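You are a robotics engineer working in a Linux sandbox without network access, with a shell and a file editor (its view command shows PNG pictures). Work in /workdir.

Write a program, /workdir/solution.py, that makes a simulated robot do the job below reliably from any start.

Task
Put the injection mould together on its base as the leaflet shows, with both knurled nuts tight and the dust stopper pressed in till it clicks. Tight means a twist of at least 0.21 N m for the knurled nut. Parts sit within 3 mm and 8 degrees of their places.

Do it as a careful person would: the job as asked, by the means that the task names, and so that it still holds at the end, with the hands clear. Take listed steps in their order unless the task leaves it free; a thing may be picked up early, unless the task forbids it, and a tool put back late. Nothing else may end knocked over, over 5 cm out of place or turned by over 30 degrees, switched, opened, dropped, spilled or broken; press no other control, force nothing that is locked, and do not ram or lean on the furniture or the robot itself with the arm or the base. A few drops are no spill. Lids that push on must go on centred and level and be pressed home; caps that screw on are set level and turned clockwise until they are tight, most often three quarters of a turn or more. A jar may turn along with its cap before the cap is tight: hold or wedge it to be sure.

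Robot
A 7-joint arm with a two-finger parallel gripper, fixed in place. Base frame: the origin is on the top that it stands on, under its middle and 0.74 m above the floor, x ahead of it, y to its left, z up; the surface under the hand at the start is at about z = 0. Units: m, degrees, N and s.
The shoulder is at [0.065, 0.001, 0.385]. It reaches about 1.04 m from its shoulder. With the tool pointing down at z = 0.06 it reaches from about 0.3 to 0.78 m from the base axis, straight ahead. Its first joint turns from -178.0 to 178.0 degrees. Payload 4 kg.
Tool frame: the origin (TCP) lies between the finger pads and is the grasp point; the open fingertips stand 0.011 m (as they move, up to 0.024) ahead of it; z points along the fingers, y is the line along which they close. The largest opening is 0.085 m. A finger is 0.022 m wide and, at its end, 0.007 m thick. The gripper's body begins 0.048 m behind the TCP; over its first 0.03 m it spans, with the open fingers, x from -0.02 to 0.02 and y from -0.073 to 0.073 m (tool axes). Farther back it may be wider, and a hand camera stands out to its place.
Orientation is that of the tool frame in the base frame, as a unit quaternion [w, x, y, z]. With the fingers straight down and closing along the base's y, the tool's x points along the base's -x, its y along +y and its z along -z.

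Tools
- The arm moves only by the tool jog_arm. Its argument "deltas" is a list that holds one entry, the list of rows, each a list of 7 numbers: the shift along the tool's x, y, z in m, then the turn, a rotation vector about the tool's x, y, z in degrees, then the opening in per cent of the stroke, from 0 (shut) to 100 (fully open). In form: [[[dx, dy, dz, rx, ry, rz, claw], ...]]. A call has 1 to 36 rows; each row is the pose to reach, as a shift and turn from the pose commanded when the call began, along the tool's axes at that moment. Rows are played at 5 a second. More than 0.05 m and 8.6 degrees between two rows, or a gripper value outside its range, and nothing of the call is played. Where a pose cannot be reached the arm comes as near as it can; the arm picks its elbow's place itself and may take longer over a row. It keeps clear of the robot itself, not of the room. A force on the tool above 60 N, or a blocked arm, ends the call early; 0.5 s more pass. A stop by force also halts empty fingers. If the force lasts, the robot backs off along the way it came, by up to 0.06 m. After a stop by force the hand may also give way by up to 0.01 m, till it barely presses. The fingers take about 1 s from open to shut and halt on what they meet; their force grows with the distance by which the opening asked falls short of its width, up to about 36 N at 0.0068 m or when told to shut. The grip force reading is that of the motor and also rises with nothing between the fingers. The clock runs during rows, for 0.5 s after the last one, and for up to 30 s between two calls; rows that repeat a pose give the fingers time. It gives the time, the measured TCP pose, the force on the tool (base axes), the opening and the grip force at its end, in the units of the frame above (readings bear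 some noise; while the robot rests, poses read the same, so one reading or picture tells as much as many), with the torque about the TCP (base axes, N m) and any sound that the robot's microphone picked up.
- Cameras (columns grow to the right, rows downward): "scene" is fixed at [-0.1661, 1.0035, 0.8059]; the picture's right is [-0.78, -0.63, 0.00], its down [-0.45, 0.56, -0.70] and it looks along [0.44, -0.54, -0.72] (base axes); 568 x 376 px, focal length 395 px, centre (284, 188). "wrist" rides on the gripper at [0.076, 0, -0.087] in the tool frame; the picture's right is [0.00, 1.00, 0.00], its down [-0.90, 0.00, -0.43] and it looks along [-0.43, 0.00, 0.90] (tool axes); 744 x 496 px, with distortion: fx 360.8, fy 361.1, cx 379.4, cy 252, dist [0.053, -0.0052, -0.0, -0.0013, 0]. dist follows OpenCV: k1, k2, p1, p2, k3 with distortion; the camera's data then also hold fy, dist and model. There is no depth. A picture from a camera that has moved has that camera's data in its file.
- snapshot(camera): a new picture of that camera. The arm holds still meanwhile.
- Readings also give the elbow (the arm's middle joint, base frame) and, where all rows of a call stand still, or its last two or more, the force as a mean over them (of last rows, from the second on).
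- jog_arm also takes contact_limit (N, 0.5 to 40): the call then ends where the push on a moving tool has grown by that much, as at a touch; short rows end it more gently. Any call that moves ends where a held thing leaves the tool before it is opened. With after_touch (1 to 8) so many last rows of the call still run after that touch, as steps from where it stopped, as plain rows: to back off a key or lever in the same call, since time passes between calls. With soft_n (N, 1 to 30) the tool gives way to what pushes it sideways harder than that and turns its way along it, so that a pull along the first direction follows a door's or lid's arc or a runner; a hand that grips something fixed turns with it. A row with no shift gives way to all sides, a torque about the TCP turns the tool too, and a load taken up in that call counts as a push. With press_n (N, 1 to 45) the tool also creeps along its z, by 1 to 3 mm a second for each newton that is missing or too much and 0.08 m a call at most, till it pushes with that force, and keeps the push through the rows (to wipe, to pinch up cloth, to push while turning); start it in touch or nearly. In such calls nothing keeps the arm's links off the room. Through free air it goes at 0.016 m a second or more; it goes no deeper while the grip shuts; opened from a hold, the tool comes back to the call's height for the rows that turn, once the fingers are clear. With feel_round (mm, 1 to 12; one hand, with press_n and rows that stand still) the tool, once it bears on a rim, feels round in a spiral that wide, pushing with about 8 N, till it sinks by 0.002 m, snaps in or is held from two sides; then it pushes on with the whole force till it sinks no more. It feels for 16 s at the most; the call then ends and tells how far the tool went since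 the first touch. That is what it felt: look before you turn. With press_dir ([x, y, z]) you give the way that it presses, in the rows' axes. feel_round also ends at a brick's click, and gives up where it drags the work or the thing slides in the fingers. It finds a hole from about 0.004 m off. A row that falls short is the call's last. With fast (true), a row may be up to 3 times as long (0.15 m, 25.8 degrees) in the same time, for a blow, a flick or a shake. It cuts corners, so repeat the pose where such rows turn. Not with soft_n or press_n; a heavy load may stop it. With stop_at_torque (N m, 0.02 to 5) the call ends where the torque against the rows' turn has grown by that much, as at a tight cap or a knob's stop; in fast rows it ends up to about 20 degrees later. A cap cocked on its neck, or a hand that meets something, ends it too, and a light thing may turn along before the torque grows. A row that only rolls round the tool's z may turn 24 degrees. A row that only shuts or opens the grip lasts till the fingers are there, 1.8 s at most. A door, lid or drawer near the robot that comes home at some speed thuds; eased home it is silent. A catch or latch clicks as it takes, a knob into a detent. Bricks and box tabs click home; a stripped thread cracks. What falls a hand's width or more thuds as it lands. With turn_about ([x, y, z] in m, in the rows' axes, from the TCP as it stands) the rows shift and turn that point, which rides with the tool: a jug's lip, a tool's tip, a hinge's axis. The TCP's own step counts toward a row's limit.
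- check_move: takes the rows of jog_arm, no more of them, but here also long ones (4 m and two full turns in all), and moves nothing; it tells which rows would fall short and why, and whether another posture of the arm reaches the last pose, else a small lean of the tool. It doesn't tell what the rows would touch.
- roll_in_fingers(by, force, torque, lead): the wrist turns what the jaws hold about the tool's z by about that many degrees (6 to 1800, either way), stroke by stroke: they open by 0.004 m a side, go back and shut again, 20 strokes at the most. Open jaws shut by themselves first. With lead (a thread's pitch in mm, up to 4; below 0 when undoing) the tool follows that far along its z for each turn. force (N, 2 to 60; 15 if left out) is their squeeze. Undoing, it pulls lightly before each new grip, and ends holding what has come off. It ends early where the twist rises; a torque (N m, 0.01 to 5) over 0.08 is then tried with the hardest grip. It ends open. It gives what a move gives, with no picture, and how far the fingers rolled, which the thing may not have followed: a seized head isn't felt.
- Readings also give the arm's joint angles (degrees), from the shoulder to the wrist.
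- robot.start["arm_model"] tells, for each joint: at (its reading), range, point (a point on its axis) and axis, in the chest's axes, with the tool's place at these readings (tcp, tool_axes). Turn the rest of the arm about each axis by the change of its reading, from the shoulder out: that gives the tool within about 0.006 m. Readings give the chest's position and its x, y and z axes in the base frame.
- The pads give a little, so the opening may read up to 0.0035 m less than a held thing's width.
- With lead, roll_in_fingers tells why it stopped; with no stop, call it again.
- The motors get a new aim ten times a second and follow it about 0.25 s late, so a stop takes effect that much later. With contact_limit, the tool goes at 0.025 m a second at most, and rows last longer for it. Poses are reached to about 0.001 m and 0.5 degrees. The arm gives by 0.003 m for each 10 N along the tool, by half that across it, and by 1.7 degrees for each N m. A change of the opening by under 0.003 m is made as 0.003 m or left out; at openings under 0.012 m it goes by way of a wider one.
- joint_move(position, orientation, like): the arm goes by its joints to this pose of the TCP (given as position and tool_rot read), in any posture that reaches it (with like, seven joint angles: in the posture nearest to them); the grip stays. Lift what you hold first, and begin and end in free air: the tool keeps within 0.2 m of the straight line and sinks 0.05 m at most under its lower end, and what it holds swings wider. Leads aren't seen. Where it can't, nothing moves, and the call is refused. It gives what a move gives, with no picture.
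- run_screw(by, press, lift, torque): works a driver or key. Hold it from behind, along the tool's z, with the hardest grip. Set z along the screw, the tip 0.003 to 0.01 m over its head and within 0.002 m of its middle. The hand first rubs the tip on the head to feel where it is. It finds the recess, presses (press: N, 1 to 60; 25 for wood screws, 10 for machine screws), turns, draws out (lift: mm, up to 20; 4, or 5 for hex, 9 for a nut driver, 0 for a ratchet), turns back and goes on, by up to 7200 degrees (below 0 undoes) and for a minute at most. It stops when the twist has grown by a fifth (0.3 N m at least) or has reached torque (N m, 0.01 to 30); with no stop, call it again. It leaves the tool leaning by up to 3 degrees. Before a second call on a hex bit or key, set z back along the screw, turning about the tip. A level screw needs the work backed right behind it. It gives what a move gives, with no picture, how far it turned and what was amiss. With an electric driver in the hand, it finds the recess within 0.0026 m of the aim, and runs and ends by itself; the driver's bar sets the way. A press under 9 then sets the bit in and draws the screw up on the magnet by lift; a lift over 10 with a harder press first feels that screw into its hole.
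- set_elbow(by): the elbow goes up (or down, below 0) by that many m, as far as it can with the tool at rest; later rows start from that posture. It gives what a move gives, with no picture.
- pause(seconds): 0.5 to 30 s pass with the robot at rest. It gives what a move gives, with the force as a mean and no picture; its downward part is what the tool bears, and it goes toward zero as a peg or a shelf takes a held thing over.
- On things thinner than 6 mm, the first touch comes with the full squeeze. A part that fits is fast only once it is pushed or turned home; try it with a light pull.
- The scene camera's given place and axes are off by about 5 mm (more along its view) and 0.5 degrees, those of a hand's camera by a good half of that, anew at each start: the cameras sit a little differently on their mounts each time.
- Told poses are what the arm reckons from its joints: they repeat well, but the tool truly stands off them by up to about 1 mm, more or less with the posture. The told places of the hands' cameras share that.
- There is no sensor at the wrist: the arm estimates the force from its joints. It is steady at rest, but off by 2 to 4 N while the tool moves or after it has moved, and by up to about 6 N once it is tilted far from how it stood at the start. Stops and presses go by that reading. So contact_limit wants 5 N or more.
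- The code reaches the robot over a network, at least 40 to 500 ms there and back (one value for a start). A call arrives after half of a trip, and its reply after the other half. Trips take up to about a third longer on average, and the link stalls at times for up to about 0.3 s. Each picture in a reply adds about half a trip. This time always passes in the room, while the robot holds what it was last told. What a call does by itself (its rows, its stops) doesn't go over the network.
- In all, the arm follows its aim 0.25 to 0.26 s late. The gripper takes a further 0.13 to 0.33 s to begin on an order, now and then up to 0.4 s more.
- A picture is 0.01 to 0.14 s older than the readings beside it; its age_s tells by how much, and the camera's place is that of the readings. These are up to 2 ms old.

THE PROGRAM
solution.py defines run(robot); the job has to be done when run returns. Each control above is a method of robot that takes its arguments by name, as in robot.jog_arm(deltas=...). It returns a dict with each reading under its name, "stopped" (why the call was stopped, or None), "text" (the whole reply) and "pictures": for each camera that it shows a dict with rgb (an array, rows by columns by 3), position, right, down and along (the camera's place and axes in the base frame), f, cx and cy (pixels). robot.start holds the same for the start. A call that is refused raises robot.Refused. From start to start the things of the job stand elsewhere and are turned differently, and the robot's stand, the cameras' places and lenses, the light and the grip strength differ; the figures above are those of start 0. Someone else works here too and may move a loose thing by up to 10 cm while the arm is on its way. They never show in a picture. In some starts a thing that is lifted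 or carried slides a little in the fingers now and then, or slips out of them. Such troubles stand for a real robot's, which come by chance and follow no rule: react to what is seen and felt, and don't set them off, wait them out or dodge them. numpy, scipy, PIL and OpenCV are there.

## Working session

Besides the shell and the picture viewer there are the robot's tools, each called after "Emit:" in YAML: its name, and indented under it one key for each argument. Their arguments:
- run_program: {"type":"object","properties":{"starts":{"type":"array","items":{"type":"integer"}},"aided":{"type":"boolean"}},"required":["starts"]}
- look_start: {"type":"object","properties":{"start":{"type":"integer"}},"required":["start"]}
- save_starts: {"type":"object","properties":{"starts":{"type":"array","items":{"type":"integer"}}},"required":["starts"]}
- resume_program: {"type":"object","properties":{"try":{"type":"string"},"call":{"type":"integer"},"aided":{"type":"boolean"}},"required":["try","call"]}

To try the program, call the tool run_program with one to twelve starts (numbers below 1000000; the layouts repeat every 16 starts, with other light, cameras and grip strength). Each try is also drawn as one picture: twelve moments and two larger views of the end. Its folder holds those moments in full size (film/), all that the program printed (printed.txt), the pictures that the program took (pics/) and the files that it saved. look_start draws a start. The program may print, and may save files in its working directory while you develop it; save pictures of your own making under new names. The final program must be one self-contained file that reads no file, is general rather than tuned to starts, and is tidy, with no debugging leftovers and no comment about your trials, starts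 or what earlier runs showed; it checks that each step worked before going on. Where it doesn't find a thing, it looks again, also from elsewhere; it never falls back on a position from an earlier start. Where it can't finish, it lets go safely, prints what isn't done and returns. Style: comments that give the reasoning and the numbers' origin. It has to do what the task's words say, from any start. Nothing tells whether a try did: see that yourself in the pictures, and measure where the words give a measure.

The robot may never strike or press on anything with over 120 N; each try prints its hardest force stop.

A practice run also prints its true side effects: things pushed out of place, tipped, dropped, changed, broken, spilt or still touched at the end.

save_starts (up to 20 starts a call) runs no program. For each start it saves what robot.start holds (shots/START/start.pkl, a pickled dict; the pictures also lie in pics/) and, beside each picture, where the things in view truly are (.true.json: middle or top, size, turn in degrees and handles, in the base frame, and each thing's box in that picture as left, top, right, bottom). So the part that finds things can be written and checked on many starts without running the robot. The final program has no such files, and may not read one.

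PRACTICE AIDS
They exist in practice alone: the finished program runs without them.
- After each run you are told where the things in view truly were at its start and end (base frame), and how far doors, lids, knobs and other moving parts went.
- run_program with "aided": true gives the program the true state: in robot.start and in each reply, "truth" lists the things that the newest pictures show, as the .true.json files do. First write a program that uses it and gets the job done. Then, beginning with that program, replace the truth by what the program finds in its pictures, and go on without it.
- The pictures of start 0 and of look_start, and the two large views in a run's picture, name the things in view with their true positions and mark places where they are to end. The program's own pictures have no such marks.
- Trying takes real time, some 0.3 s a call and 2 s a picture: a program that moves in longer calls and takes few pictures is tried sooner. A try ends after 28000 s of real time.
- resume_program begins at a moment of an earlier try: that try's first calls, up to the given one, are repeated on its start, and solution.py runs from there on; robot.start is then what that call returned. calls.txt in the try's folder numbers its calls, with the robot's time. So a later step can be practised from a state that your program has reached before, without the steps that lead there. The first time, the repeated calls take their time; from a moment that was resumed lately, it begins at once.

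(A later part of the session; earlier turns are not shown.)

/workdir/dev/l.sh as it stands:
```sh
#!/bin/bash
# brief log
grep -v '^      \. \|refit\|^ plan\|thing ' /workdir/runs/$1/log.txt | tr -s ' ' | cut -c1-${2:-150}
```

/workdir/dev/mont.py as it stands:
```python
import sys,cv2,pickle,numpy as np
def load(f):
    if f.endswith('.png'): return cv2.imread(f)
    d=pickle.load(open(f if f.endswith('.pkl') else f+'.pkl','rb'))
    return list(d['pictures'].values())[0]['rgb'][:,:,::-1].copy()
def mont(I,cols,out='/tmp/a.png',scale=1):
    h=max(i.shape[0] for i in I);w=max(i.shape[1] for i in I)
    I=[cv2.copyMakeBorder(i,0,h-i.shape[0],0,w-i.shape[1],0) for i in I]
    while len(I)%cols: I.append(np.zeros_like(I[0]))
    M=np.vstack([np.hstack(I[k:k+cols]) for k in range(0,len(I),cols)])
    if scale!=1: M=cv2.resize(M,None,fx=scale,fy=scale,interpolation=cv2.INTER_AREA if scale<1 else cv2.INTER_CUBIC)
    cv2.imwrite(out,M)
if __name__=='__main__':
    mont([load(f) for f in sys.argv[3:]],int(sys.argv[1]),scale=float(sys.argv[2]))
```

```bash
cd /workdir && cat src/e_fit.py src/f_find.py
```

```text
# ---------------------------------------------------------------------------------------------
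# Pictures, and fitting the shapes' edges to them.
# ---------------------------------------------------------------------------------------------
# Hues against the table's, as tests on (red over green, blue over green).
COLOURS = {
    "table": lambda r, b: (abs(r) < 0.06) & (abs(b) < 0.07),
    "grey": lambda r, b: (b > 0.07) & (b < 0.4) & (r > -0.22) & (r < 0.05),
    "wood": lambda r, b: (r > 0.09) & (r < 0.45) & (b > -0.42) & (b < -0.08),
    "yellow": lambda r, b: (b < -0.36) & (r > -0.15) & (r < 0.55),
    "red": lambda r, b: r > 0.55,
    "blue": lambda r, b: (r < -0.3) & (b > 0.4),
}


class Mount:
    """What is learnt about a camera: where it truly sits, from where it is told to sit, and the
    hue that the table has in its pictures (the logarithms of red and of blue over green)."""

    def __init__(self):
        self.error = np.eye(4)
        self.table = np.array([0.06, -0.17])  # beige

    def learn_table(self, pictures):
        hues = np.vstack([picture.hue[::4, ::4].reshape(-1, 2) for picture in pictures])
        for spread in (0.12, 0.07, 0.05):
            alike = (np.abs(hues - self.table) < spread).all(1)
            if alike.any():
                self.table = np.median(hues[alike], 0)


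class Picture:
    def __init__(self, data, mount=None, tool=None, opening=85.0):
        self.rgb = np.asarray(data["rgb"], np.float32)
        axes = Rotation.from_matrix(np.c_[data["right"], data["down"], data["along"]]).as_matrix()
        self.told = frame(1000 * np.array(data["position"]), axes)
        self.mount = mount or Mount()
        self.focal = np.array([data["f"], data.get("fy", data["f"])])
        self.centre = np.array([data["cx"], data["cy"]])
        self.lens = np.array(data.get("dist", np.zeros(5)), float)
        self.size = np.array(self.rgb.shape[1::-1])
        self.tool, self.hand = tool, hand_shape(round(opening))
        logs = np.log(cv2.GaussianBlur(self.rgb, (0, 0), 0.9) + 8)
        self.hue, self.masks, self.guesses = logs[..., ::2] - logs[..., 1:2], {}, {}

    @property
    def pose(self):
        return self.told @ self.mount.error

    @property
    def eye(self):
        return self.pose[:3, 3]

    def project(self, points):
        local = apply(inv(self.pose), points)
        # Points behind the camera or far to its side are sent well out of the picture.
        x, y = np.moveaxis(np.clip(local[..., :2] / np.maximum(local[..., 2:], 1e-3), -1.6, 1.6), -1, 0)
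        k1, k2, p1, p2, k3 = self.lens
        r = x * x + y * y
        gain = 1 + r * (k1 + r * (k2 + r * k3))
        return self.centre + self.focal * np.stack([x * gain + 2 * p1 * x * y + p2 * (r + 2 * x * x),
                                                    y * gain + 2 * p2 * x * y + p1 * (r + 2 * y * y)], -1)

    def rays(self, pixels):
        flat = (np.array(pixels, float).reshape(-1, 1, 2) - self.centre) / self.focal
        flat = cv2.undistortPoints(flat, np.eye(3), self.lens).reshape(-1, 2)
        return np.c_[flat, np.ones(len(flat))] @ self.pose[:3, :3].T

    def on_level(self, pixels, z=0.0):
        rays = self.rays(pixels)
        return self.eye + rays * (z - self.eye[2]) / np.minimum(rays[:, 2:], -1e-3)

    def sample(self, pixels, image=None):
        pixels = np.asarray(pixels, np.float32)
        return cv2.remap(self.rgb if image is None else image, pixels[..., 0], pixels[..., 1],
                         cv2.INTER_LINEAR, borderMode=cv2.BORDER_REPLICATE)

    def sees(self, points, others=()):
        """Which points are in the picture and hidden neither by the hand nor by other things."""
        pixels = self.project(points)
        seen = ((pixels > 4) & (pixels < self.size - 5)).all(1)
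        if self.tool is not None:
            into = inv(self.tool)
            seen &= ~self.hand.hides(apply(into, points), apply(into, self.eye), 1.0)
        for other in others:
            into = inv(other.pose)
            seen &= ~other.shape.hides(apply(into, points), apply(into, self.eye), -0.1)
        return seen

    def coloured(self, colour):
        if colour not in self.masks:
            self.masks[colour] = COLOURS[colour](*np.moveaxis(self.hue - self.mount.table, 2, 0))
        return self.masks[colour]

    def shadow(self, shape, pose, grow=0):
        """The mask of the pixels that a shape covers, grown by so many pixels."""
        mask = np.zeros(self.rgb.shape[:2], np.uint8)
        for cage in shape.cages:
            points = apply(pose, cage[:, :3])
            points = points[apply(inv(self.pose), points)[:, 2] > 5]
            if len(points):
                hull = cv2.convexHull(np.round(self.project(points)).astype(np.int32))
                cv2.fillConvexPoly(mask, hull, 1)
        return cv2.dilate(mask, np.ones((2 * grow + 1,) * 2, np.uint8)) > 0

    def grain(self):
        """The edges' directions as doubled angles, so that either sign of a step counts alike."""
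        smooth = cv2.GaussianBlur(self.rgb, (0, 0), 0.7)
        u, v = (cv2.Sobel(smooth, -1, *order) / 8 for order in ((1, 0), (0, 1)))
        power = (u * u + v * v).sum(2) + (0.02 * (norm(smooth) + 60)) ** 2
        return (u * u - v * v).sum(2) / power, 2 * (u * v).sum(2) / power

    def find_edges(self, thing, reach, others):
        """Looks across each edge of the thing, reach pixels either way, for a step in colour.

        Returns the edge points, the pixels per mm that they move across the edge, how many
        pixels off the step lies, how clear it is (0 to 1) and the points' own weights.
        """
        edges = thing.shape.outline(apply(inv(thing.pose), self.eye))
        points = apply(thing.pose, edges[:, :3])
        seen = self.sees(points, others)
        edges, points = edges[seen], points[seen]
        if not len(points):
            return points, points, np.zeros(0), np.zeros(0), np.zeros(0)
        pixels = self.project(points)
        slope = np.stack([self.project(points + 0.1 * axis) - pixels for axis in np.eye(3)], 2) / 0.1
        along = np.einsum("nij,nj->ni", slope, edges[:, 3:6] @ thing.pose[:3, :3].T)
        along /= norm(along)[:, None] + 1e-9
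        across = along[:, ::-1] * (1, -1)
        steps = np.arange(-reach - 1.5, reach + 1.6, 0.5)
        track = pixels[:, None] + steps[:, None] * across[:, None]
        colour = sum(self.sample(track + k * along[:, None]) for k in (-1, 0, 1)) / 3
        change = norm(colour[:, 4:] - colour[:, :-4] + colour[:, 3:-1] - colour[:, 1:-3])
        steps = steps[2:-2]
        # Steps count by their share of the brightness there, so dark parts do as well as bright.
        contrast = change / (norm(colour[:, 2:-2]) + 60)
        peak = (change[:, 1:-1] >= change[:, :-2]) & (change[:, 1:-1] >= change[:, 2:])
        clear = (contrast ** 2 / (contrast ** 2 + 0.12 ** 2))[:, 1:-1] * peak
        merit = clear * contrast[:, 1:-1] ** 0.3 * np.exp(-0.7 * (steps[1:-1] / reach) ** 2)
        best, rows = merit.argmax(1), np.arange(len(points))
        before, at, after = (change[rows, best + k] for k in range(3))
        between = np.clip((after - before) / (4 * at - 2 * before - 2 * after + 1e-6), -0.5, 0.5)
        return (points, np.einsum("ni,nij->nj", across, slope), steps[best + 1] + 0.5 * between,
                clear[rows, best], edges[:, 6])


def near_line_of_sight(thing, others, eye):
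    """Those of the other things that may stand between the eye and the thing."""
    way = eye - thing.middle
    found = []
    for other in others:
        off = other.middle - thing.middle
        miss = norm(off - way * np.clip(off @ way / (way @ way), 0, 1))
        if other is not thing and miss < other.shape.radius + thing.shape.radius:
            found.append(other)
    return found


def fit(things, pictures, play, others=(), reaches=(5, 4, 3, 2, 2, 1.5), axes=None, mount=None):
    """Moves the things till their edges lie on those in the pictures (robust Gauss-Newton).

    play: how far each may be off, as standard deviations along and about x, y, z of the base
    frame or of the given axes. With mount, the camera's seat on the hand is fitted as well.
    Returns, for each thing, the share of its visible edges that were found.
    """
    axes = np.eye(3) if axes is None else axes
    spread = np.tile(play, len(things)).astype(float)
    if mount:
        spread = np.r_[spread, 5, 5, 5, 0.6, 0.6, 0.6]  # twice the error that the task states
    moved = np.zeros(len(spread))
    for reach in reaches:
        rows, offs, weights, owners, nominal = [], [], [], [], []
        for picture, (k, thing) in itertools.product(pictures, enumerate(things)):
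            hiding = near_line_of_sight(thing, {*others, *things}, picture.eye)
            points, slope, off, clear, weight = picture.find_edges(thing, reach, hiding)
            row = np.zeros((len(points), len(spread)))
            spin = np.radians(np.cross(points - thing.middle, slope))
            row[:, 6 * k:6 * k + 6] = np.c_[slope @ axes, spin @ axes]
            if mount:
                camera = picture.pose[:3, :3]
                spin = np.radians(np.cross(points - picture.eye, slope))
                row[:, -6:] = -np.c_[slope @ camera, spin @ camera]
            rows.append(row)
            offs.append(off)
            weights.append(clear * weight)
            nominal.append(weight)
            owners.append(np.full(len(points), k))
        rows, offs, weights, owners, nominal = map(np.concatenate, (rows, offs, weights, owners, nominal))
        step = np.zeros(len(spread))
        for scale in np.array([1.0, 0.6, 0.4, 0.3, 0.3]) * reach:
            weight = weights / (1 + ((offs - rows @ step) / scale) ** 2) ** 2
            step = np.linalg.solve(rows.T @ (rows * weight[:, None]) + np.diag(spread ** -2),
                                   rows.T @ (weight * offs) - moved * spread ** -2)
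        moved += step
        for k, thing in enumerate(things):
            slide, spin = axes @ step[6 * k:6 * k + 3], axes @ step[6 * k + 3:6 * k + 6]
            thing.pose = shift(*(thing.middle + slide)) @ turn(*spin) @ shift(*-thing.middle) @ thing.pose
        if mount:
            mount.error = mount.error @ shift(*step[-6:-3]) @ turn(*step[-3:])
    found = weights * np.exp(-((offs - rows @ step) / 1.0) ** 2)
    return [found[owners == k].sum() / (nominal[owners == k].sum() + 3) for k in range(len(things))]


# ---------------------------------------------------------------------------------------------
# Finding things: a patch of colour tells where to look, the edges tell what lies there and how.
# ---------------------------------------------------------------------------------------------
KINDS = {"blue": ["cavity"], "red": ["ejector", "stopper"], "yellow": ["insert", "ring", "spring"],
         "wood": ["rack"], "grey": ["base", "core", "retainer", "spacer", "nut", "bush", "pin"]}
COLOUR_OF = {kind: colour for colour, kinds in KINDS.items() for kind in kinds}
ON_TABLE = (8, 8, 0.3, 0.3, 0.3, 8)  # play of a thing that rests on the table, in mm and degrees


def match(kind, rest, picture, patch):
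    """Slides the outline of a thing over a patch, turned every way; returns the two best guesses."""
    shape = SHAPES[kind]
    rows, columns = np.nonzero(patch)
    centre = np.array([columns.mean(), rows.mean()])
    level = apply(rest, shape.solids[shape.solids[:, 3:6].prod(1).argmax(), :3])[2]
    spot = picture.on_level(centre, level)[0] * (1, 1, 0)
    radius = shape.radius * picture.focal[0] / norm(spot - picture.eye)
    # Scaled down so that a turn of half a step moves the outline by less than two pixels.
    scale = min(1.0, 26 / radius)
    half = int(1.6 * radius * scale) + 3
    slide = int(scale * (max(np.ptp(rows), np.ptp(columns)) / 3 + 0.4 * radius)) + 2
    size = 2 * (half + slide) + 1
    windows = []
    for field, gain in zip((*picture.grain, patch.astype(np.float32)), (scale ** -0.5, scale ** -0.5, 0.4)):
        field = cv2.getRectSubPix(field, (round(size / scale),) * 2, tuple(centre))
        field = cv2.GaussianBlur(cv2.resize(field, (size, size), interpolation=cv2.INTER_AREA), (0, 0), 0.8)
        windows.append(np.lib.stride_tricks.sliding_window_view(gain * field, (2 * slide + 1,) * 2))
    upright = abs(rest[2, 2]) > 0.99
    sweep = 1 if kind in ROUND and upright else 360 if kind in (*ROUND, "rack") or not upright else 180
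    guesses = []
    for yaw in range(0, sweep, 12 if radius < 20 else 6):
        pose = shift(*spot) @ turn(z=yaw) @ rest
        edges = shape.outline(apply(inv(pose), picture.eye))
        pixels = picture.project(apply(pose, edges[:, :3]))
        along = picture.project(apply(pose, edges[:, :3] + 0.1 * edges[:, 3:6])) - pixels
        u, v = (along / (norm(along)[:, None] + 1e-9)).T
        inside = (pixels + pixels[::-1] + pixels.mean(0)) / 3
        score = 0
        for window, points, weight in zip(windows, (pixels, pixels, inside), (v * v - u * u, -2 * u * v, 1)):
            cells = np.clip(np.round((points - centre) * scale).astype(int) + half, 0, 2 * half)
            weight = (weight * edges[:, 6] / edges[:, 6].sum()).astype(np.float32)
            score = score + np.tensordot(weight, window[cells[:, 1], cells[:, 0]], 1)
        _, score, _, cell = cv2.minMaxLoc(score)
        guesses.append((score, yaw, centre + (np.array(cell) - slide) / scale))
    best = []
    for score, yaw, pixel in sorted(guesses, key=lambda guess: -guess[0]):
        if len(best) < 2 and all(abs(wrap(yaw - other[1], sweep)) > 20 for other in best):
            best.append((score, yaw, picture.on_level(pixel, level)[0] * (1, 1, 0)))
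    return [(score, Thing(kind, shift(*place) @ turn(z=yaw) @ rest)) for score, yaw, place in best]


def find_leaflet(scene):
    """The leaflet is the largest patch of fine dark print on white in the scene camera's picture."""
    light = scene.rgb.mean(2)
    paper = cv2.morphologyEx(light, cv2.MORPH_CLOSE, np.ones((5, 5), np.uint8))
    ink = (light < 0.8 * paper) & (paper > 0.8 * np.median(light)) & (norm(scene.hue) < 0.3)
    for patch in split(cv2.GaussianBlur(ink.astype(np.float32), (0, 0), 6) > 0.1, 2000):
        for _, leaflet in match("leaflet", RESTS["leaflet"][0], scene, patch):
            if fit([leaflet], [scene], (30, 30, 0.3, 0.3, 0.3, 8), reaches=(8, 6, 4, 3, 2, 2))[0] > 0.45:
                return leaflet
    return None


def split(mask, least):
    """The connected patches of at least so many pixels, largest first."""
    _, labels, sizes, _ = cv2.connectedComponentsWithStats(mask.astype(np.uint8), connectivity=4)
    sizes = sizes[1:, cv2.CC_STAT_AREA]
    return [labels == k + 1 for k in np.argsort(-sizes) if sizes[k] >= least]


def unexplained(picture, things):
    """The mask of the open table top, and for each colour what no known thing accounts for."""
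    table = np.zeros(picture.rgb.shape[:2], np.uint8)
    pieces = split(picture.coloured("table"), table.size / 50)
    if pieces:
        cv2.fillConvexPoly(table, cv2.convexHull(cv2.findNonZero(np.any(pieces, 0).astype(np.uint8))), 1)
    table = table > 0
    hand = picture.shadow(picture.hand, picture.tool, 5) | picture.shadow(SHAPES["stand"], np.eye(4), 2)
    masks = {colour: picture.coloured(colour) & ~hand for colour in KINDS}
    for thing in things:
        if thing.kind in ("leaflet", "prop"):
            table &= ~picture.shadow(thing.shape, thing.pose, 5)
        elif thing.kind in COLOUR_OF:
            free = ~picture.shadow(thing.shape, thing.pose, 2)
            # Holes look grey, and the rim of a coloured part looks like wood.
            for colour in ("grey", "wood", COLOUR_OF[thing.kind]):
                masks[colour] &= free
    return table | hand, {colour: cv2.morphologyEx((mask & table).astype(np.uint8), cv2.MORPH_OPEN, np.ones((3, 3))) > 0
                          for colour, mask in masks.items()}


def view_of(thing, picture, things):
    """The share of the thing's outline that the picture can show."""
    points = apply(thing.pose, thing.shape.points[::3])
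    return picture.sees(points, near_line_of_sight(thing, things, picture.eye)).mean()


def has_colour(thing, picture, things):
    """The share of the thing's colour in what the picture shows of its upper side."""
    shape, random = thing.shape, np.random.default_rng(0)
    points = random.uniform(shape.low, shape.high, (400, 3))
    points = apply(thing.pose, points[shape.distance(points) < -0.8])
    points[:, 2] = 0.25 * points[:, 2] + 0.75 * points[:, 2].max()
    points = points[picture.sees(points, near_line_of_sight(thing, things, picture.eye))]
    columns, rows = np.round(picture.project(points)).astype(int).T
    return picture.coloured(COLOUR_OF[thing.kind])[rows, columns].sum() / (len(points) + 1)


def identify(patch, colour, picture, pictures, things):
    """The thing that best explains a patch, judged by all the pictures that show its place."""
    rows, columns = np.nonzero(patch)
    spot = picture.on_level((columns.mean(), rows.mean()))[0] * (1, 1, 0)
    best = None
    for fallen in (False, True):
        guesses = []
        for kind in KINDS[colour]:
            for rest in RESTS[kind][1:] if fallen else RESTS[kind][:1]:
                # Only the top of a metal part may show its colour, and patches may run together.
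                if 0.12 < patch.sum() / (picture.shadow(SHAPES[kind], shift(*spot) @ rest).sum() + 1) < 2.5:
                    guesses += match(kind, rest, picture, patch)
        for _, thing in sorted(guesses, key=lambda guess: -guess[0])[:5]:
            if view_of(thing, picture, things) < 0.5:
                continue
            play = (5, 5, 0.5, 3, 3, 8) if fallen else ON_TABLE
            fit([thing], [picture], play, things, (4, 3, 2))
            witnesses = sorted((other for other in pictures if view_of(thing, other, things) > 0.6),
                               key=lambda other: norm(other.eye - thing.middle))
            witnesses = [picture] + [other for other in witnesses if other is not picture][:3]
            edges = fit([thing], witnesses, play, things, (3, 2, 1.5))[0]
            hue = np.mean([has_colour(thing, other, things) for other in witnesses])
            explains = (picture.shadow(thing.shape, thing.pose, 2) & patch).sum() / patch.sum()
            thing.merit = edges * min(1, 2 * hue) * min(1, 1.3 * explains) * (0.9 if fallen else 1)
            DBG(thing, edges, hue, explains, len(witnesses))  # DEV
            if best is None or thing.merit > best.merit:
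                best = thing
        if best and best.merit > 0.6:
            break
    return best


def scan(picture, pictures, things, least, colours=tuple(KINDS)):
    """Adds what is new in the picture to the list of things, if its merit is at least so high."""
    table, masks = unexplained(picture, things)
    for colour in colours:
        mask = masks[colour]
        while patches := split(mask, 20):
            patch = patches[0]
            key = cv2.boundingRect(patch.astype(np.uint8))
            around = (cv2.dilate(patch.astype(np.uint8), np.ones((7, 7))) > 0) & ~patch
            # A sliver of the floor, the wall or the leaflet has the table on one side only.
            if key not in picture.guesses and table[around].mean() > 0.72:
                picture.guesses[key] = identify(patch, colour, picture, pictures, things)
            thing = picture.guesses.get(key)
            # A small part may lie in a hole of a part of another colour.
            rivals = [other for other in things if COLOUR_OF.get(other.kind, colour) == colour]
            if thing and thing.merit > least and gap(thing, rivals) > -4:
                things.append(thing)
                mask &= ~picture.shadow(thing.shape, thing.pose, 2)
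            else:
                mask &= ~patch
```

```bash
cd /workdir && cat dev/eng.py dev/m3.py dev/m6.py; ls runs; bash dev/l.sh 010_start7 | tail -50; nproc; free -g
```

```text
import glob,pickle,sys,os
for _f in sorted(glob.glob('/workdir/src/[a-z]_*.py')): exec(compile(open(_f).read(),_f,'exec'))
sys.path.insert(0,'/workdir/dev')
from mont import mont
np.set_printoptions(precision=2,suppress=True,linewidth=200)
NOM=frame((75.5,0.8,-85.6),Rotation.from_matrix(np.c_[[0,1,0],[-0.9026,0,-0.4304],[-0.4304,0,0.9026]]).as_matrix())
def lp(f,mount):
    d=pickle.load(open(f if f.endswith('.pkl') else f+'.pkl','rb')); c=d['pictures']['wrist']
    p=Picture(c,mount,None,d.get('pose',d).get('width',0.085)*1000); p.tool=p.told@inv(NOM); p.name=f; return p
def T(kind,x,y,yaw=0,z=0): return Thing(kind,shift(x,y,z)@turn(z=yaw))
def draw(p,things,others=(),s=2,box=None,gamma=0.75):
    im=(255*(p.rgb[:,:,::-1]/255)**gamma).astype(np.uint8); im=cv2.resize(im,None,fx=s,fy=s,interpolation=cv2.INTER_CUBIC); U=[]
    for t in things:
        e=t.shape.outline(apply(inv(t.pose),p.eye)); P=apply(t.pose,e[:,:3]); ok=p.sees(P,[o for o in {*things,*others} if o is not t])
        uv=p.project(P[ok]); U.append(uv)
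        for u in uv: cv2.circle(im,tuple(((u+.5)*s*16-8).astype(int)),int(16*max(1,s/3)),(0,255,0),-1,cv2.LINE_AA,4)
    if box and len(np.vstack(U)):
        U=np.vstack(U); lo=np.maximum(U.min(0)-12,0)*s; hi=(U.max(0)+12)*s
        im=im[int(lo[1]):int(hi[1]),int(lo[0]):int(hi[0])]; k=box/max(im.shape[:2]); im=cv2.resize(im,None,fx=k,fy=k,interpolation=cv2.INTER_AREA)
    return im
import json,time
def DBG(*a): pass
def log(*a): print(*a)
NAMES={'ejector plate':'ejector','retainer plate':'retainer','core plate':'core','cavity plate':'cavity','ejector pin':'pin','spacer block':'spacer','core insert':'insert','return spring':'spring','sprue bush':'bush','locating ring':'ring','knurled nut':'nut','dust stopper':'stopper'}
def truth(s):
    R=[]
    for c in ('scene','wrist'):
        for t in json.load(open(f'/workdir/shots/{s}/pics/000_{c}.true.json'))['things']:
            if t['name'] in NAMES: R.append((NAMES[t['name']],1000*np.array(t['centre']),t['yaw'],t['tilt']))
    return R
def desc(t): return f"{t.kind:9s} {t.middle[0]:6.1f} {t.middle[1]:6.1f} {t.middle[2]:5.1f} yaw {yaw_of(t.pose):5.0f} tilt {angle(t.pose[:3,2],UP):4.0f} m {t.merit:.2f}"
exec(open('/workdir/dev/eng.py').read())
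import collections
V=os.environ.get('V')
if V:
    def DBG(t,*a): print('      ',desc(t),np.round(a,2))
for run in sys.argv[1:]:
    s=int(run.split('start')[1]); t0=time.time()
    M=Mount(); P=[lp(f,M) for f in sorted(glob.glob(f'runs/{run}/s[0-9]*.pkl'))]; M.learn_table(P)
    d=pickle.load(open(f'shots/{s}/start.pkl','rb'))
    W=[Thing('stand',np.eye(4)),find_leaflet(Picture(d['pictures']['scene']))]
    W.append(Thing('prop',W[1].pose@inv(RESTS['leaflet'][0])))
    for p in P: scan(p,[p],W,0.55,('blue','red','wood'))
    big=[t for t in W if t.kind in('cavity','ejector','rack')]
    fit(big,P,ON_TABLE,W,(8,6,4,3,2,1.5),mount=M); S=Picture(d['pictures']['scene']); fit(big,[S],[.01]*6,W,(6,5,4,3,2,1.5),mount=S.mount); W[1]=find_leaflet(S); [p.guesses.clear() for p in P]
    W=W[:3]+big; W[2].pose=W[1].pose@inv(RESTS['leaflet'][0])
    for least in (0.55,0.42,0.3):
      for p in P:
        if V: print(p.name)
        scan(p,P,W,least)
    print(run,M.error[:3,3],turn_of(M.error),'t',round(time.time()-t0,1),{k:(n,m) for k,m in dict(base=1,rack=1,spacer=2,ejector=1,retainer=1,spring=2,core=1,insert=2,cavity=1,nut=2,bush=1,ring=1,stopper=1,pin=0).items() if (n:=sum(t.kind==k for t in W))!=m})
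    TR=truth(s)
    for t in W[3:]:
        e=[(norm(c-t.middle),c-t.middle,tl) for k,c,y,tl in TR if k==t.kind]; e=min(e,key=lambda x:x[0]) if e else None
        if V or t.merit<0.55 or angle(t.pose[:3,2],UP)>5 or (e and 1.2<e[0]<30) or t.kind in('nut','stopper','base'): print('  ',desc(t),(e[1].round(1),e[2]) if e and e[0]<30 else '')
    pickle.dump(([(t.kind,t.pose) for t in W],M.error),open(f'dev/w{s}.pkl','wb'))
exec(open('/workdir/dev/eng.py').read())
STEPS=[("spacer",x,0,18) for x in POSTS]+[("ejector",0,0,18)]+[("pin",x,y,25) for x,y in PINS]+[("retainer",0,0,30)]+[("spring",x,0,40) for x in GUIDES]+[("core",0,0,70)]+[("insert",x,0,81) for x in POCKETS]+[("cavity",0,0,90)]+[("nut",x,0,108) for x in POSTS]+[("bush",0,0,90),("ring",0,0,108),("stopper",0,0,116)]
for s in sys.argv[1:]:
    L,E=pickle.load(open(f'dev/w{s}.pkl','rb')); W=[Thing(*l) for l in L]
    base=[t for t in W if t.kind=='base'][0]; rack=[t for t in W if t.kind=='rack'][0]
    W+=[Thing('pin',rack.pose@shift(x,0,10)) for x in RACK_HOLES]; done=[]
    print('start',s)
    for k,x,y,z in STEPS:
        part=[t for t in W if t.kind==k and t not in done][0]; t0=time.time(); goal=base.pose@shift(x,y,z)
        p=plan_move(part,[goal],W,0 if k=='nut' else STEEPEST)
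        if p:
            a,b=p.pick@p.tool,p.put@p.tool
            print(f"  {k:9s} {time.time()-t0:4.1f}s r {norm(part.middle[:2]):4.0f} w {p.width:4.0f} open {p.pick_opening:3.0f} {p.put_opening:3.0f} tilt {angle(a[:3,2],-UP):3.0f} {angle(b[:3,2],-UP):3.0f} twist {stance(a)[5]:4.0f} {stance(b)[5]:4.0f} yaw in mould {yaw_of(inv(base.pose)@b):4.0f}",inv(p.tool)[:3,3].round(1))
        else: print(f"  {k:9s} {time.time()-t0:4.1f}s r {norm(part.middle[:2]):4.0f} NONE")
        part.pose=goal; done.append(part)
002_start8
003_start0
004_start0
005_start6
005_start9
006_start9
008_start0
008_start1
008_start10
008_start11
008_start13
008_start15
008_start7
008_start8
009_start7
010_start7
011_start7
012_start7
 mould 0.66 [ 0.03 -0.24 -0.22] [ 0.03 0.01 -0.02]
 aligned [ 0.77 0. 32.27] [-0.55 -0.07 0.4 ]
 down [0 0] [-0.32 0.32 0.28] [ 0.25 0.04 -0.18] False
 mould 0.66 [ 0.06 -0. -0.02] [-0.01 0.04 0.02]
 seated 0.82 [-0.07 0.2 1.15] [-0.09 0.02 -0. ]
===== spring (44, 0, 42)
 grasp 14.9 off [-0.46 0.51 -0.07]
 held 0.76 [ 1.74 -0.16 42.67] moved [-0.29 -0.16 -0.04] [-0.04 -0.32 -0. ]
 held 0.73 [ 0.86 -0.33 42.58] moved [-0.89 -0.16 -0.09] [-0.02 -0.39 -0. ]
 mould 0.61 [0.03 0.06 0.05] [-0. 0.03 -0.15]
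 aligned [-0.04 0.06 33.31] [-0.49 -0.05 0.3 ]
 down [0 0] [-0.62 0.36 -0.39] [ 0.09 -0.05 -0.16] False
 mould 0.65 [ 0.04 -0.32 0.03] [-0.03 0.09 -0.08]
 seated 0.77 [ 0.02 -0.02 0. ] [0.01 0.01 0. ]
===== core (0, 0, 72)
 grasp 56.099999999999994 off [0.22 0.64 0.49]
 held 0.73 [ 0.58 -0.4 23.58] moved [ 0.36 -0.4 -0.01] [ 0.06 -0.01 0.01]
 held 0.68 [ 0.23 0.06 23.48] moved [-0.35 0.46 -0.1 ] [ 0.06 -0.1 -0.01]
 mould 0.59 [-0.78 -0.02 -0.02] [-0. 0.02 0.08]
 aligned [-0.23 -0.37 54.58] [ 0.38 -0.07 -0.27]
 down [0 0] [ 0.81 -0.34 0.17] [-0.08 -0.07 0.07] False
 mould 0.66 [0.02 0.01 0.14] [-0. 0.04 0.12]
 seated 0.8 [0.04 0. 0.18] [-0.03 0.03 0.05]
===== insert (-20, 0, 83)
 grasp 20.8 off [ 0.01 -0.06 -0.55]
 held 0.68 [-0.22 0.02 37.03] moved [-0.23 0.02 -0.04] [-0.02 -0.24 0.15]
 held 0.79 [-0.3 0.31 37.07] moved [-0.07 0.29 0.04] [ 0.03 -0.68 0.04]
 mould 0.67 [0.14 0.04 0.14] [-0.1 0.02 0.15]
 aligned [ 0.94 0.68 27.67] [0.29 0. 0.17]
 down [0 0] [-0.2 0.17 -1.13] [-0.27 0.25 0.17] False
 mould 0.69 [-0.05 0.04 0.1 ] [-0.16 0.02 0.07]
 seated 0.7 [ 0.32 -0.02 -1.02] [ 0.1 -0.12 0.15]
===== insert (20, 0, 83)
Traceback (most recent call last):
 File "solution.py", line 1207, in run
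 try: _run(robot)
 ~~~~^^^^^^^
 File "solution.py", line 1173, in run
 job.run()
 ~~~~~~~^^
 File "solution.py", line 1166, in run
 plan, direct = self.pick(kind, self.mould[0].pose @ shift(*place))
 ~~~~~~~~~^^^^^^^^^^^^^^^^^^^^^^^^^^^^^^^^^^^^^^^^^^
 File "solution.py", line 1070, in pick
 plan, direct = self.plan(part, seat)
 ~~~~~~~~~^^^^^^^^^^^^
 File "solution.py", line 1060, in plan
 raise Trouble(f"no way to take hold of the {part.kind}")
<run_path>.Trouble: no way to take hold of the insert

2
               total        used        free      shared  buff/cache   available
Mem:               3           0           3           0           0           3
Swap:              0           0           0
```

View /workdir/start0/pics/000_scene.png

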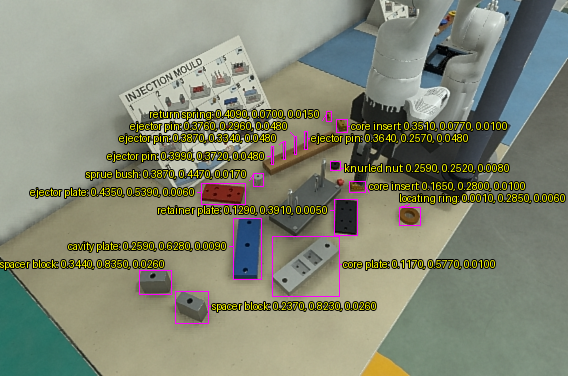

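```bash
cd /workdir && bash dev/l.sh 011_start7 | tail -40; cat solution.py | head -60; cat runs/012_start7/printed.txt | head -70 | cut -c1-200
```

```text
===== insert (20, 0, 82)
 grasp 34.7 off [-0.86 -0.1 0.23]
 held 0.2 [-18.78 0.09 34.09] moved [-0.1 0.09 0.03] [ 0.02 0.19 -0.06]
 held 0.23 [-17.93 0.48 34.11] moved [0.85 0.39 0.03] [ 0. -0.14 0.08]
 aligned [ 0.28 -0.34 11.72] [ 0.14 -0.14 0.29]
 down [0 0] [0.5 1. 0.1] [ 0.08 -0.07 -0.13] False
 grasp 35.3 off [0.05 0.03 0.21]
 held 0.62 [-0.3 -0.08 36.66] moved [-0.35 -0.08 -0.05] [-0.01 -0.44 0.06]
 held 0.64 [-0.2 -0.38 36.61] moved [ 0.1 -0.3 -0.06] [ 0. 0.14 -0.05]
 mould 0.67 [-0.85 0.18 0.19] [-0.02 0.08 0.02]
 aligned [ 0.4 0.24 26.5 ] [-0.42 0.05 0.35]
 down [0 0] [0.92 0.51 9.1 ] [-0.07 -0.18 -0.23] True
 down [0 0] [-0.57 0.05 8.81] [0.16 0.28 0.23] True
 down [0.6 0. ] [ 0.82 -0.69 9. ] [-0.07 -0.18 -0.34] True
 down [-0.5 0.5] [-0.8 0.83 8.91] [0.27 0.16 0.23] True
 down [ 0.1 -0.8] [ 0.52 -0.12 8.7 ] [ 0.04 -0.18 0.12] True
 down [0.6 0.8] [0.63 0.64 8.8 ] [-0.19 0.28 0. ] True
 down [-1.1 -0.2] [-1.55 0.25 8.31] [ 0.16 -0.07 0. ] True
 down [ 1. -0.6] [ 1.22 -0.77 9.01] [ 0.27 -0.18 0. ] True
 down [-0.3 1.3] [-0.23 1.56 8.9 ] [0.16 0.05 0. ] True
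 down [-0.7 -1.3] [-0.61 -1.17 8.41] [-0.19 -0.3 -0.23] True
 held 0.65 [-1.26 -0.13 36.38] moved [-1.06 0.25 -0.22] [ 0.01 -0.64 -0.01]
Traceback (most recent call last):
 File "solution.py", line 1229, in run
 try: _run(robot)
 ~~~~^^^^^^^
 File "solution.py", line 1192, in run
 job.run()
 ~~~~~~~^^
 File "solution.py", line 1186, in run
 self.put(plan, direct)
 ~~~~~~~~^^^^^^^^^^^^^^
 File "solution.py", line 1155, in put
 raise SystemExit("stuck")
SystemExit: stuck

import collections
import dataclasses
import functools
import itertools

import cv2
import numpy as np
from scipy.spatial.transform import Rotation

# ---------------------------------------------------------------------------------------------
# Frames. Lengths are in mm and angles in degrees; a pose is a 4 x 4 matrix.
# ---------------------------------------------------------------------------------------------
UP = np.array([0.0, 0.0, 1.0])


def frame(place=(0, 0, 0), axes=None):
    pose = np.eye(4)
    pose[:3, 3] = place
    if axes is not None:
        pose[:3, :3] = axes
    return pose


def shift(x=0.0, y=0.0, z=0.0):
    return frame((x, y, z))


def turn(x=0.0, y=0.0, z=0.0):
    """The turn by the rotation vector (x, y, z)."""
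    return frame(axes=cv2.Rodrigues(np.radians([x, y, z], dtype=float))[0])


def turn_of(pose):
    return Rotation.from_matrix(pose[:3, :3]).as_rotvec(degrees=True)


def inv(pose):
    return frame(-pose[:3, :3].T @ pose[:3, 3], pose[:3, :3].T)


def apply(pose, points):
    return np.asarray(points, float) @ pose[:3, :3].T + pose[:3, 3]


def norm(vectors):
    return np.linalg.norm(vectors, axis=-1)


def yaw_of(pose):
    return np.degrees(np.arctan2(pose[1, 0], pose[0, 0]))


def angle(a, b):
    return np.degrees(np.arctan2(norm(np.cross(a, b)), np.dot(a, b)))


def wrap(degrees, period=360.0):
    return (degrees + period / 2) % period - period / 2
```

```bash
cd /workdir && grep -n -A45 '===== core' runs/010_start7/log.txt | cut -c1-260; sed -n 280,292p runs/010_start7/calls.txt | cut -c1-200
```

```text
478:===== core (0, 0, 72)
479-      . t 435.0 p [518.  184.5 151.6] F [0.4, 2.8, 2.6] T [-0.5, 0.15, 0.17] w 85.1 g 0.0 q [ 24  42   5  97  -5  40 -18] 
480- plan core      390.6   26.7   9.8 yaw  155 tilt   0 m 0.86 direct True stance [331.87   4.7   22.94  -0.09   0.04 -29.72] put [454.63  23.93  95.27   0.1   -0.24 -23.96] 56 68 68
481-      . t 437.1 p [390.5  26.6  93.4] F [0.8, 1.2, 2.3] T [-0.08, 0.17, -0.07] w 85.1 g 0.1 q [  8  39   4 129 -13  12 -17] 
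482-      . picture 55
483-   refit core      392.0   25.9  10.1 yaw  155 tilt   0 m 0.75 edges 0.75 moved [ 1.42 -0.79  0.28]
484-      . view 51
485- plan core      392.0   25.9  10.1 yaw  155 tilt   0 m 0.75 direct True stance [333.54   4.51  23.21  -0.06   0.09 -29.64] put [454.63  23.93  95.27   0.1   -0.24 -23.96] 56 68 68
486-      . t 438.7 p [392.6  26.3  93.2] F [1.4, 0.8, 0.6] T [-0.06, 0.21, 0.03] w 68.3 g 0.1 q [  7  39   4 128 -13  13 -17] 
487-      . t 440.0 p [392.6  26.3  93.3] F [1.2, 0.7, 0.6] T [-0.05, 0.18, 0.03] w 68.3 g 0.1 q [  7  39   4 128 -13  13 -17] 
488-      . t 443.4 p [391.9  25.2  28.5] F [-0.8, 2.1, 1.2] T [-0.24, -0.14, 0.17] w 68.3 g 0.1 q [  5  50   1 128 -14   2 -16] 
489-      . t 444.9 p [391.6  26.3  23.6] F [1.3, 1.7, 3.6] T [-0.13, 0.27, 0.18] w 68.3 g 0.1 q [  4  51   0 128 -13   1 -16] 
490-      . t 446.8 p [392.   26.6  23.7] F [-1.0, 0.5, 2.2] T [-0.03, -0.36, 0.13] w 56.1 g 39.7 q [  5  51   0 128 -14   0 -16] 
491-   grasp 56.099999999999994 off [0.22 0.64 0.49]
492-      . t 448.6 p [391.9  25.9  43.6] F [1.1, 1.1, -2.5] T [-0.16, 0.15, -0.06] w 56.1 g 40.5 q [  5  48   1 128 -14   4 -16] 
493-      . t 449.8 p [391.8  25.5  73.5] F [0.1, -0.3, -1.6] T [-0.02, -0.1, 0.02] w 56.1 g 40.4 q [  7  43   3 129 -13   9 -16] 
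494-      . picture 56
495-   held 0.73 [ 0.58 -0.4  23.58] moved [ 0.36 -0.4  -0.01] [ 0.06 -0.01  0.01]
496-      . view 52
497-      . t 452.4 p [476.  185.1 168.5] F [0.9, -0.2, -0.8] T [0.01, 0.17, 0.12] w 56.1 g 40.8 q [ 27  37   5 104  -5  39 -19] 
498-      . t 453.5 p [476.8 185.5 152.6] F [1.8, 1.5, -2.4] T [-0.28, 0.24, 0.22] w 56.1 g 40.3 q [ 27  39   5 104  -5  38 -20] 
499-      . picture 57
500-   held 0.68 [ 0.23  0.06 23.48] moved [-0.35  0.46 -0.1 ] [ 0.06 -0.1  -0.01]
501-      . view 53
502-   mould 0.59 [-0.78 -0.02 -0.02] [-0.    0.02  0.08]
503-      . view 54
504-      . t 454.9 p [475.1 184.8 150.2] F [0.6, 0.8, -1.8] T [-0.07, 0.0, 0.03] w 56.1 g 40.8 q [ 27  39   4 105  -5  36 -19] 
505-   aligned [-0.23 -0.37 54.58] [ 0.38 -0.07 -0.27]
506-      . t 460.2 p [475.5 185.1  96.4] F [1.2, 1.5, 0.1] T [-0.17, 0.08, 0.18] w 56.1 g 39.9 q [ 27  45   4 105  -5  29 -19] 
507-      . t 461.5 p [476.3 185.2  95.8] F [0.1, -0.5, 7.1] T [-0.36, 0.04, 0.08] w 56.1 g 41.1 q [ 26  46   4 105  -6  29 -19] 
508-   down [0 0] [ 0.81 -0.34  0.17] [-0.08 -0.07  0.07] False
509-      . t 463.5 p [475.9 185.2  95.8] F [1.0, -0.2, 2.0] T [0.08, 0.12, 0.1] w 68.6 g 0.1 q [ 27  46   4 105  -6  29 -19] 
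510-      . t 465.0 p [475.7 185.2 113. ] F [-0.1, 0.3, 1.9] T [0.02, -0.09, -0.05] w 68.6 g 0.0 q [ 27  43   4 105  -5  31 -19] 
511-      . t 466.3 p [475.2 185.1 163.1] F [2.0, 1.5, 3.0] T [-0.15, 0.34, -0.05] w 68.6 g 0.0 q [ 27  38   5 104  -5  38 -20] 
512-      . t 468.0 p [475.2 185.1 163. ] F [1.9, 1.5, 3.0] T [-0.15, 0.33, -0.06] w 85.1 g 0.1 q [ 27  38   5 104  -5  38 -20] 
513-      . picture 58
514-   mould 0.66 [0.02 0.01 0.14] [-0.    0.04  0.12]
515-   seated 0.8 [0.04 0.   0.18] [-0.03  0.03  0.05]
516-      . view 55
517-===== insert (-20, 0, 83)
518-      . t 469.8 p [475.2 185.1 163. ] F [2.0, 1.4, 3.1] T [-0.13, 0.33, -0.05] w 85.1 g 0.1 q [ 27  38   5 104  -5  38 -20] 
519- plan insert    529.4   35.7  10.0 yaw  109 tilt   0 m 0.79 direct True stance [471.26   4.29  37.65   0.09   0.08  14.94] put [436.32  24.99 120.73   0.1   -0.25  64.98] 20.6 32.6 32.6
520-      . t 472.2 p [530.2  36.  106.7] F [-1.0, 0.8, 1.6] T [-0.17, -0.22, 0.0] w 85.1 g 0.1 q [  2  46  -3 101   3  33  13] 
521-      . picture 59
522-   refit insert    529.8   35.5  10.0 yaw  109 tilt   0 m 0.72 edges 0.72 moved [ 0.33 -0.17 -0.  ]
523-      . view 56
280 486.3 s snapshot
281 489.5 s jog_arm
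282 490.6 s jog_arm
283 490.7 s snapshot
284 492.0 s jog_arm
285 495.5 s jog_arm
286 498.0 s jog_arm
287 499.5 s jog_arm
288 500.8 s jog_arm
289 502.9 s jog_arm
290 503.2 s snapshot
291 504.7 s jog_arm
```

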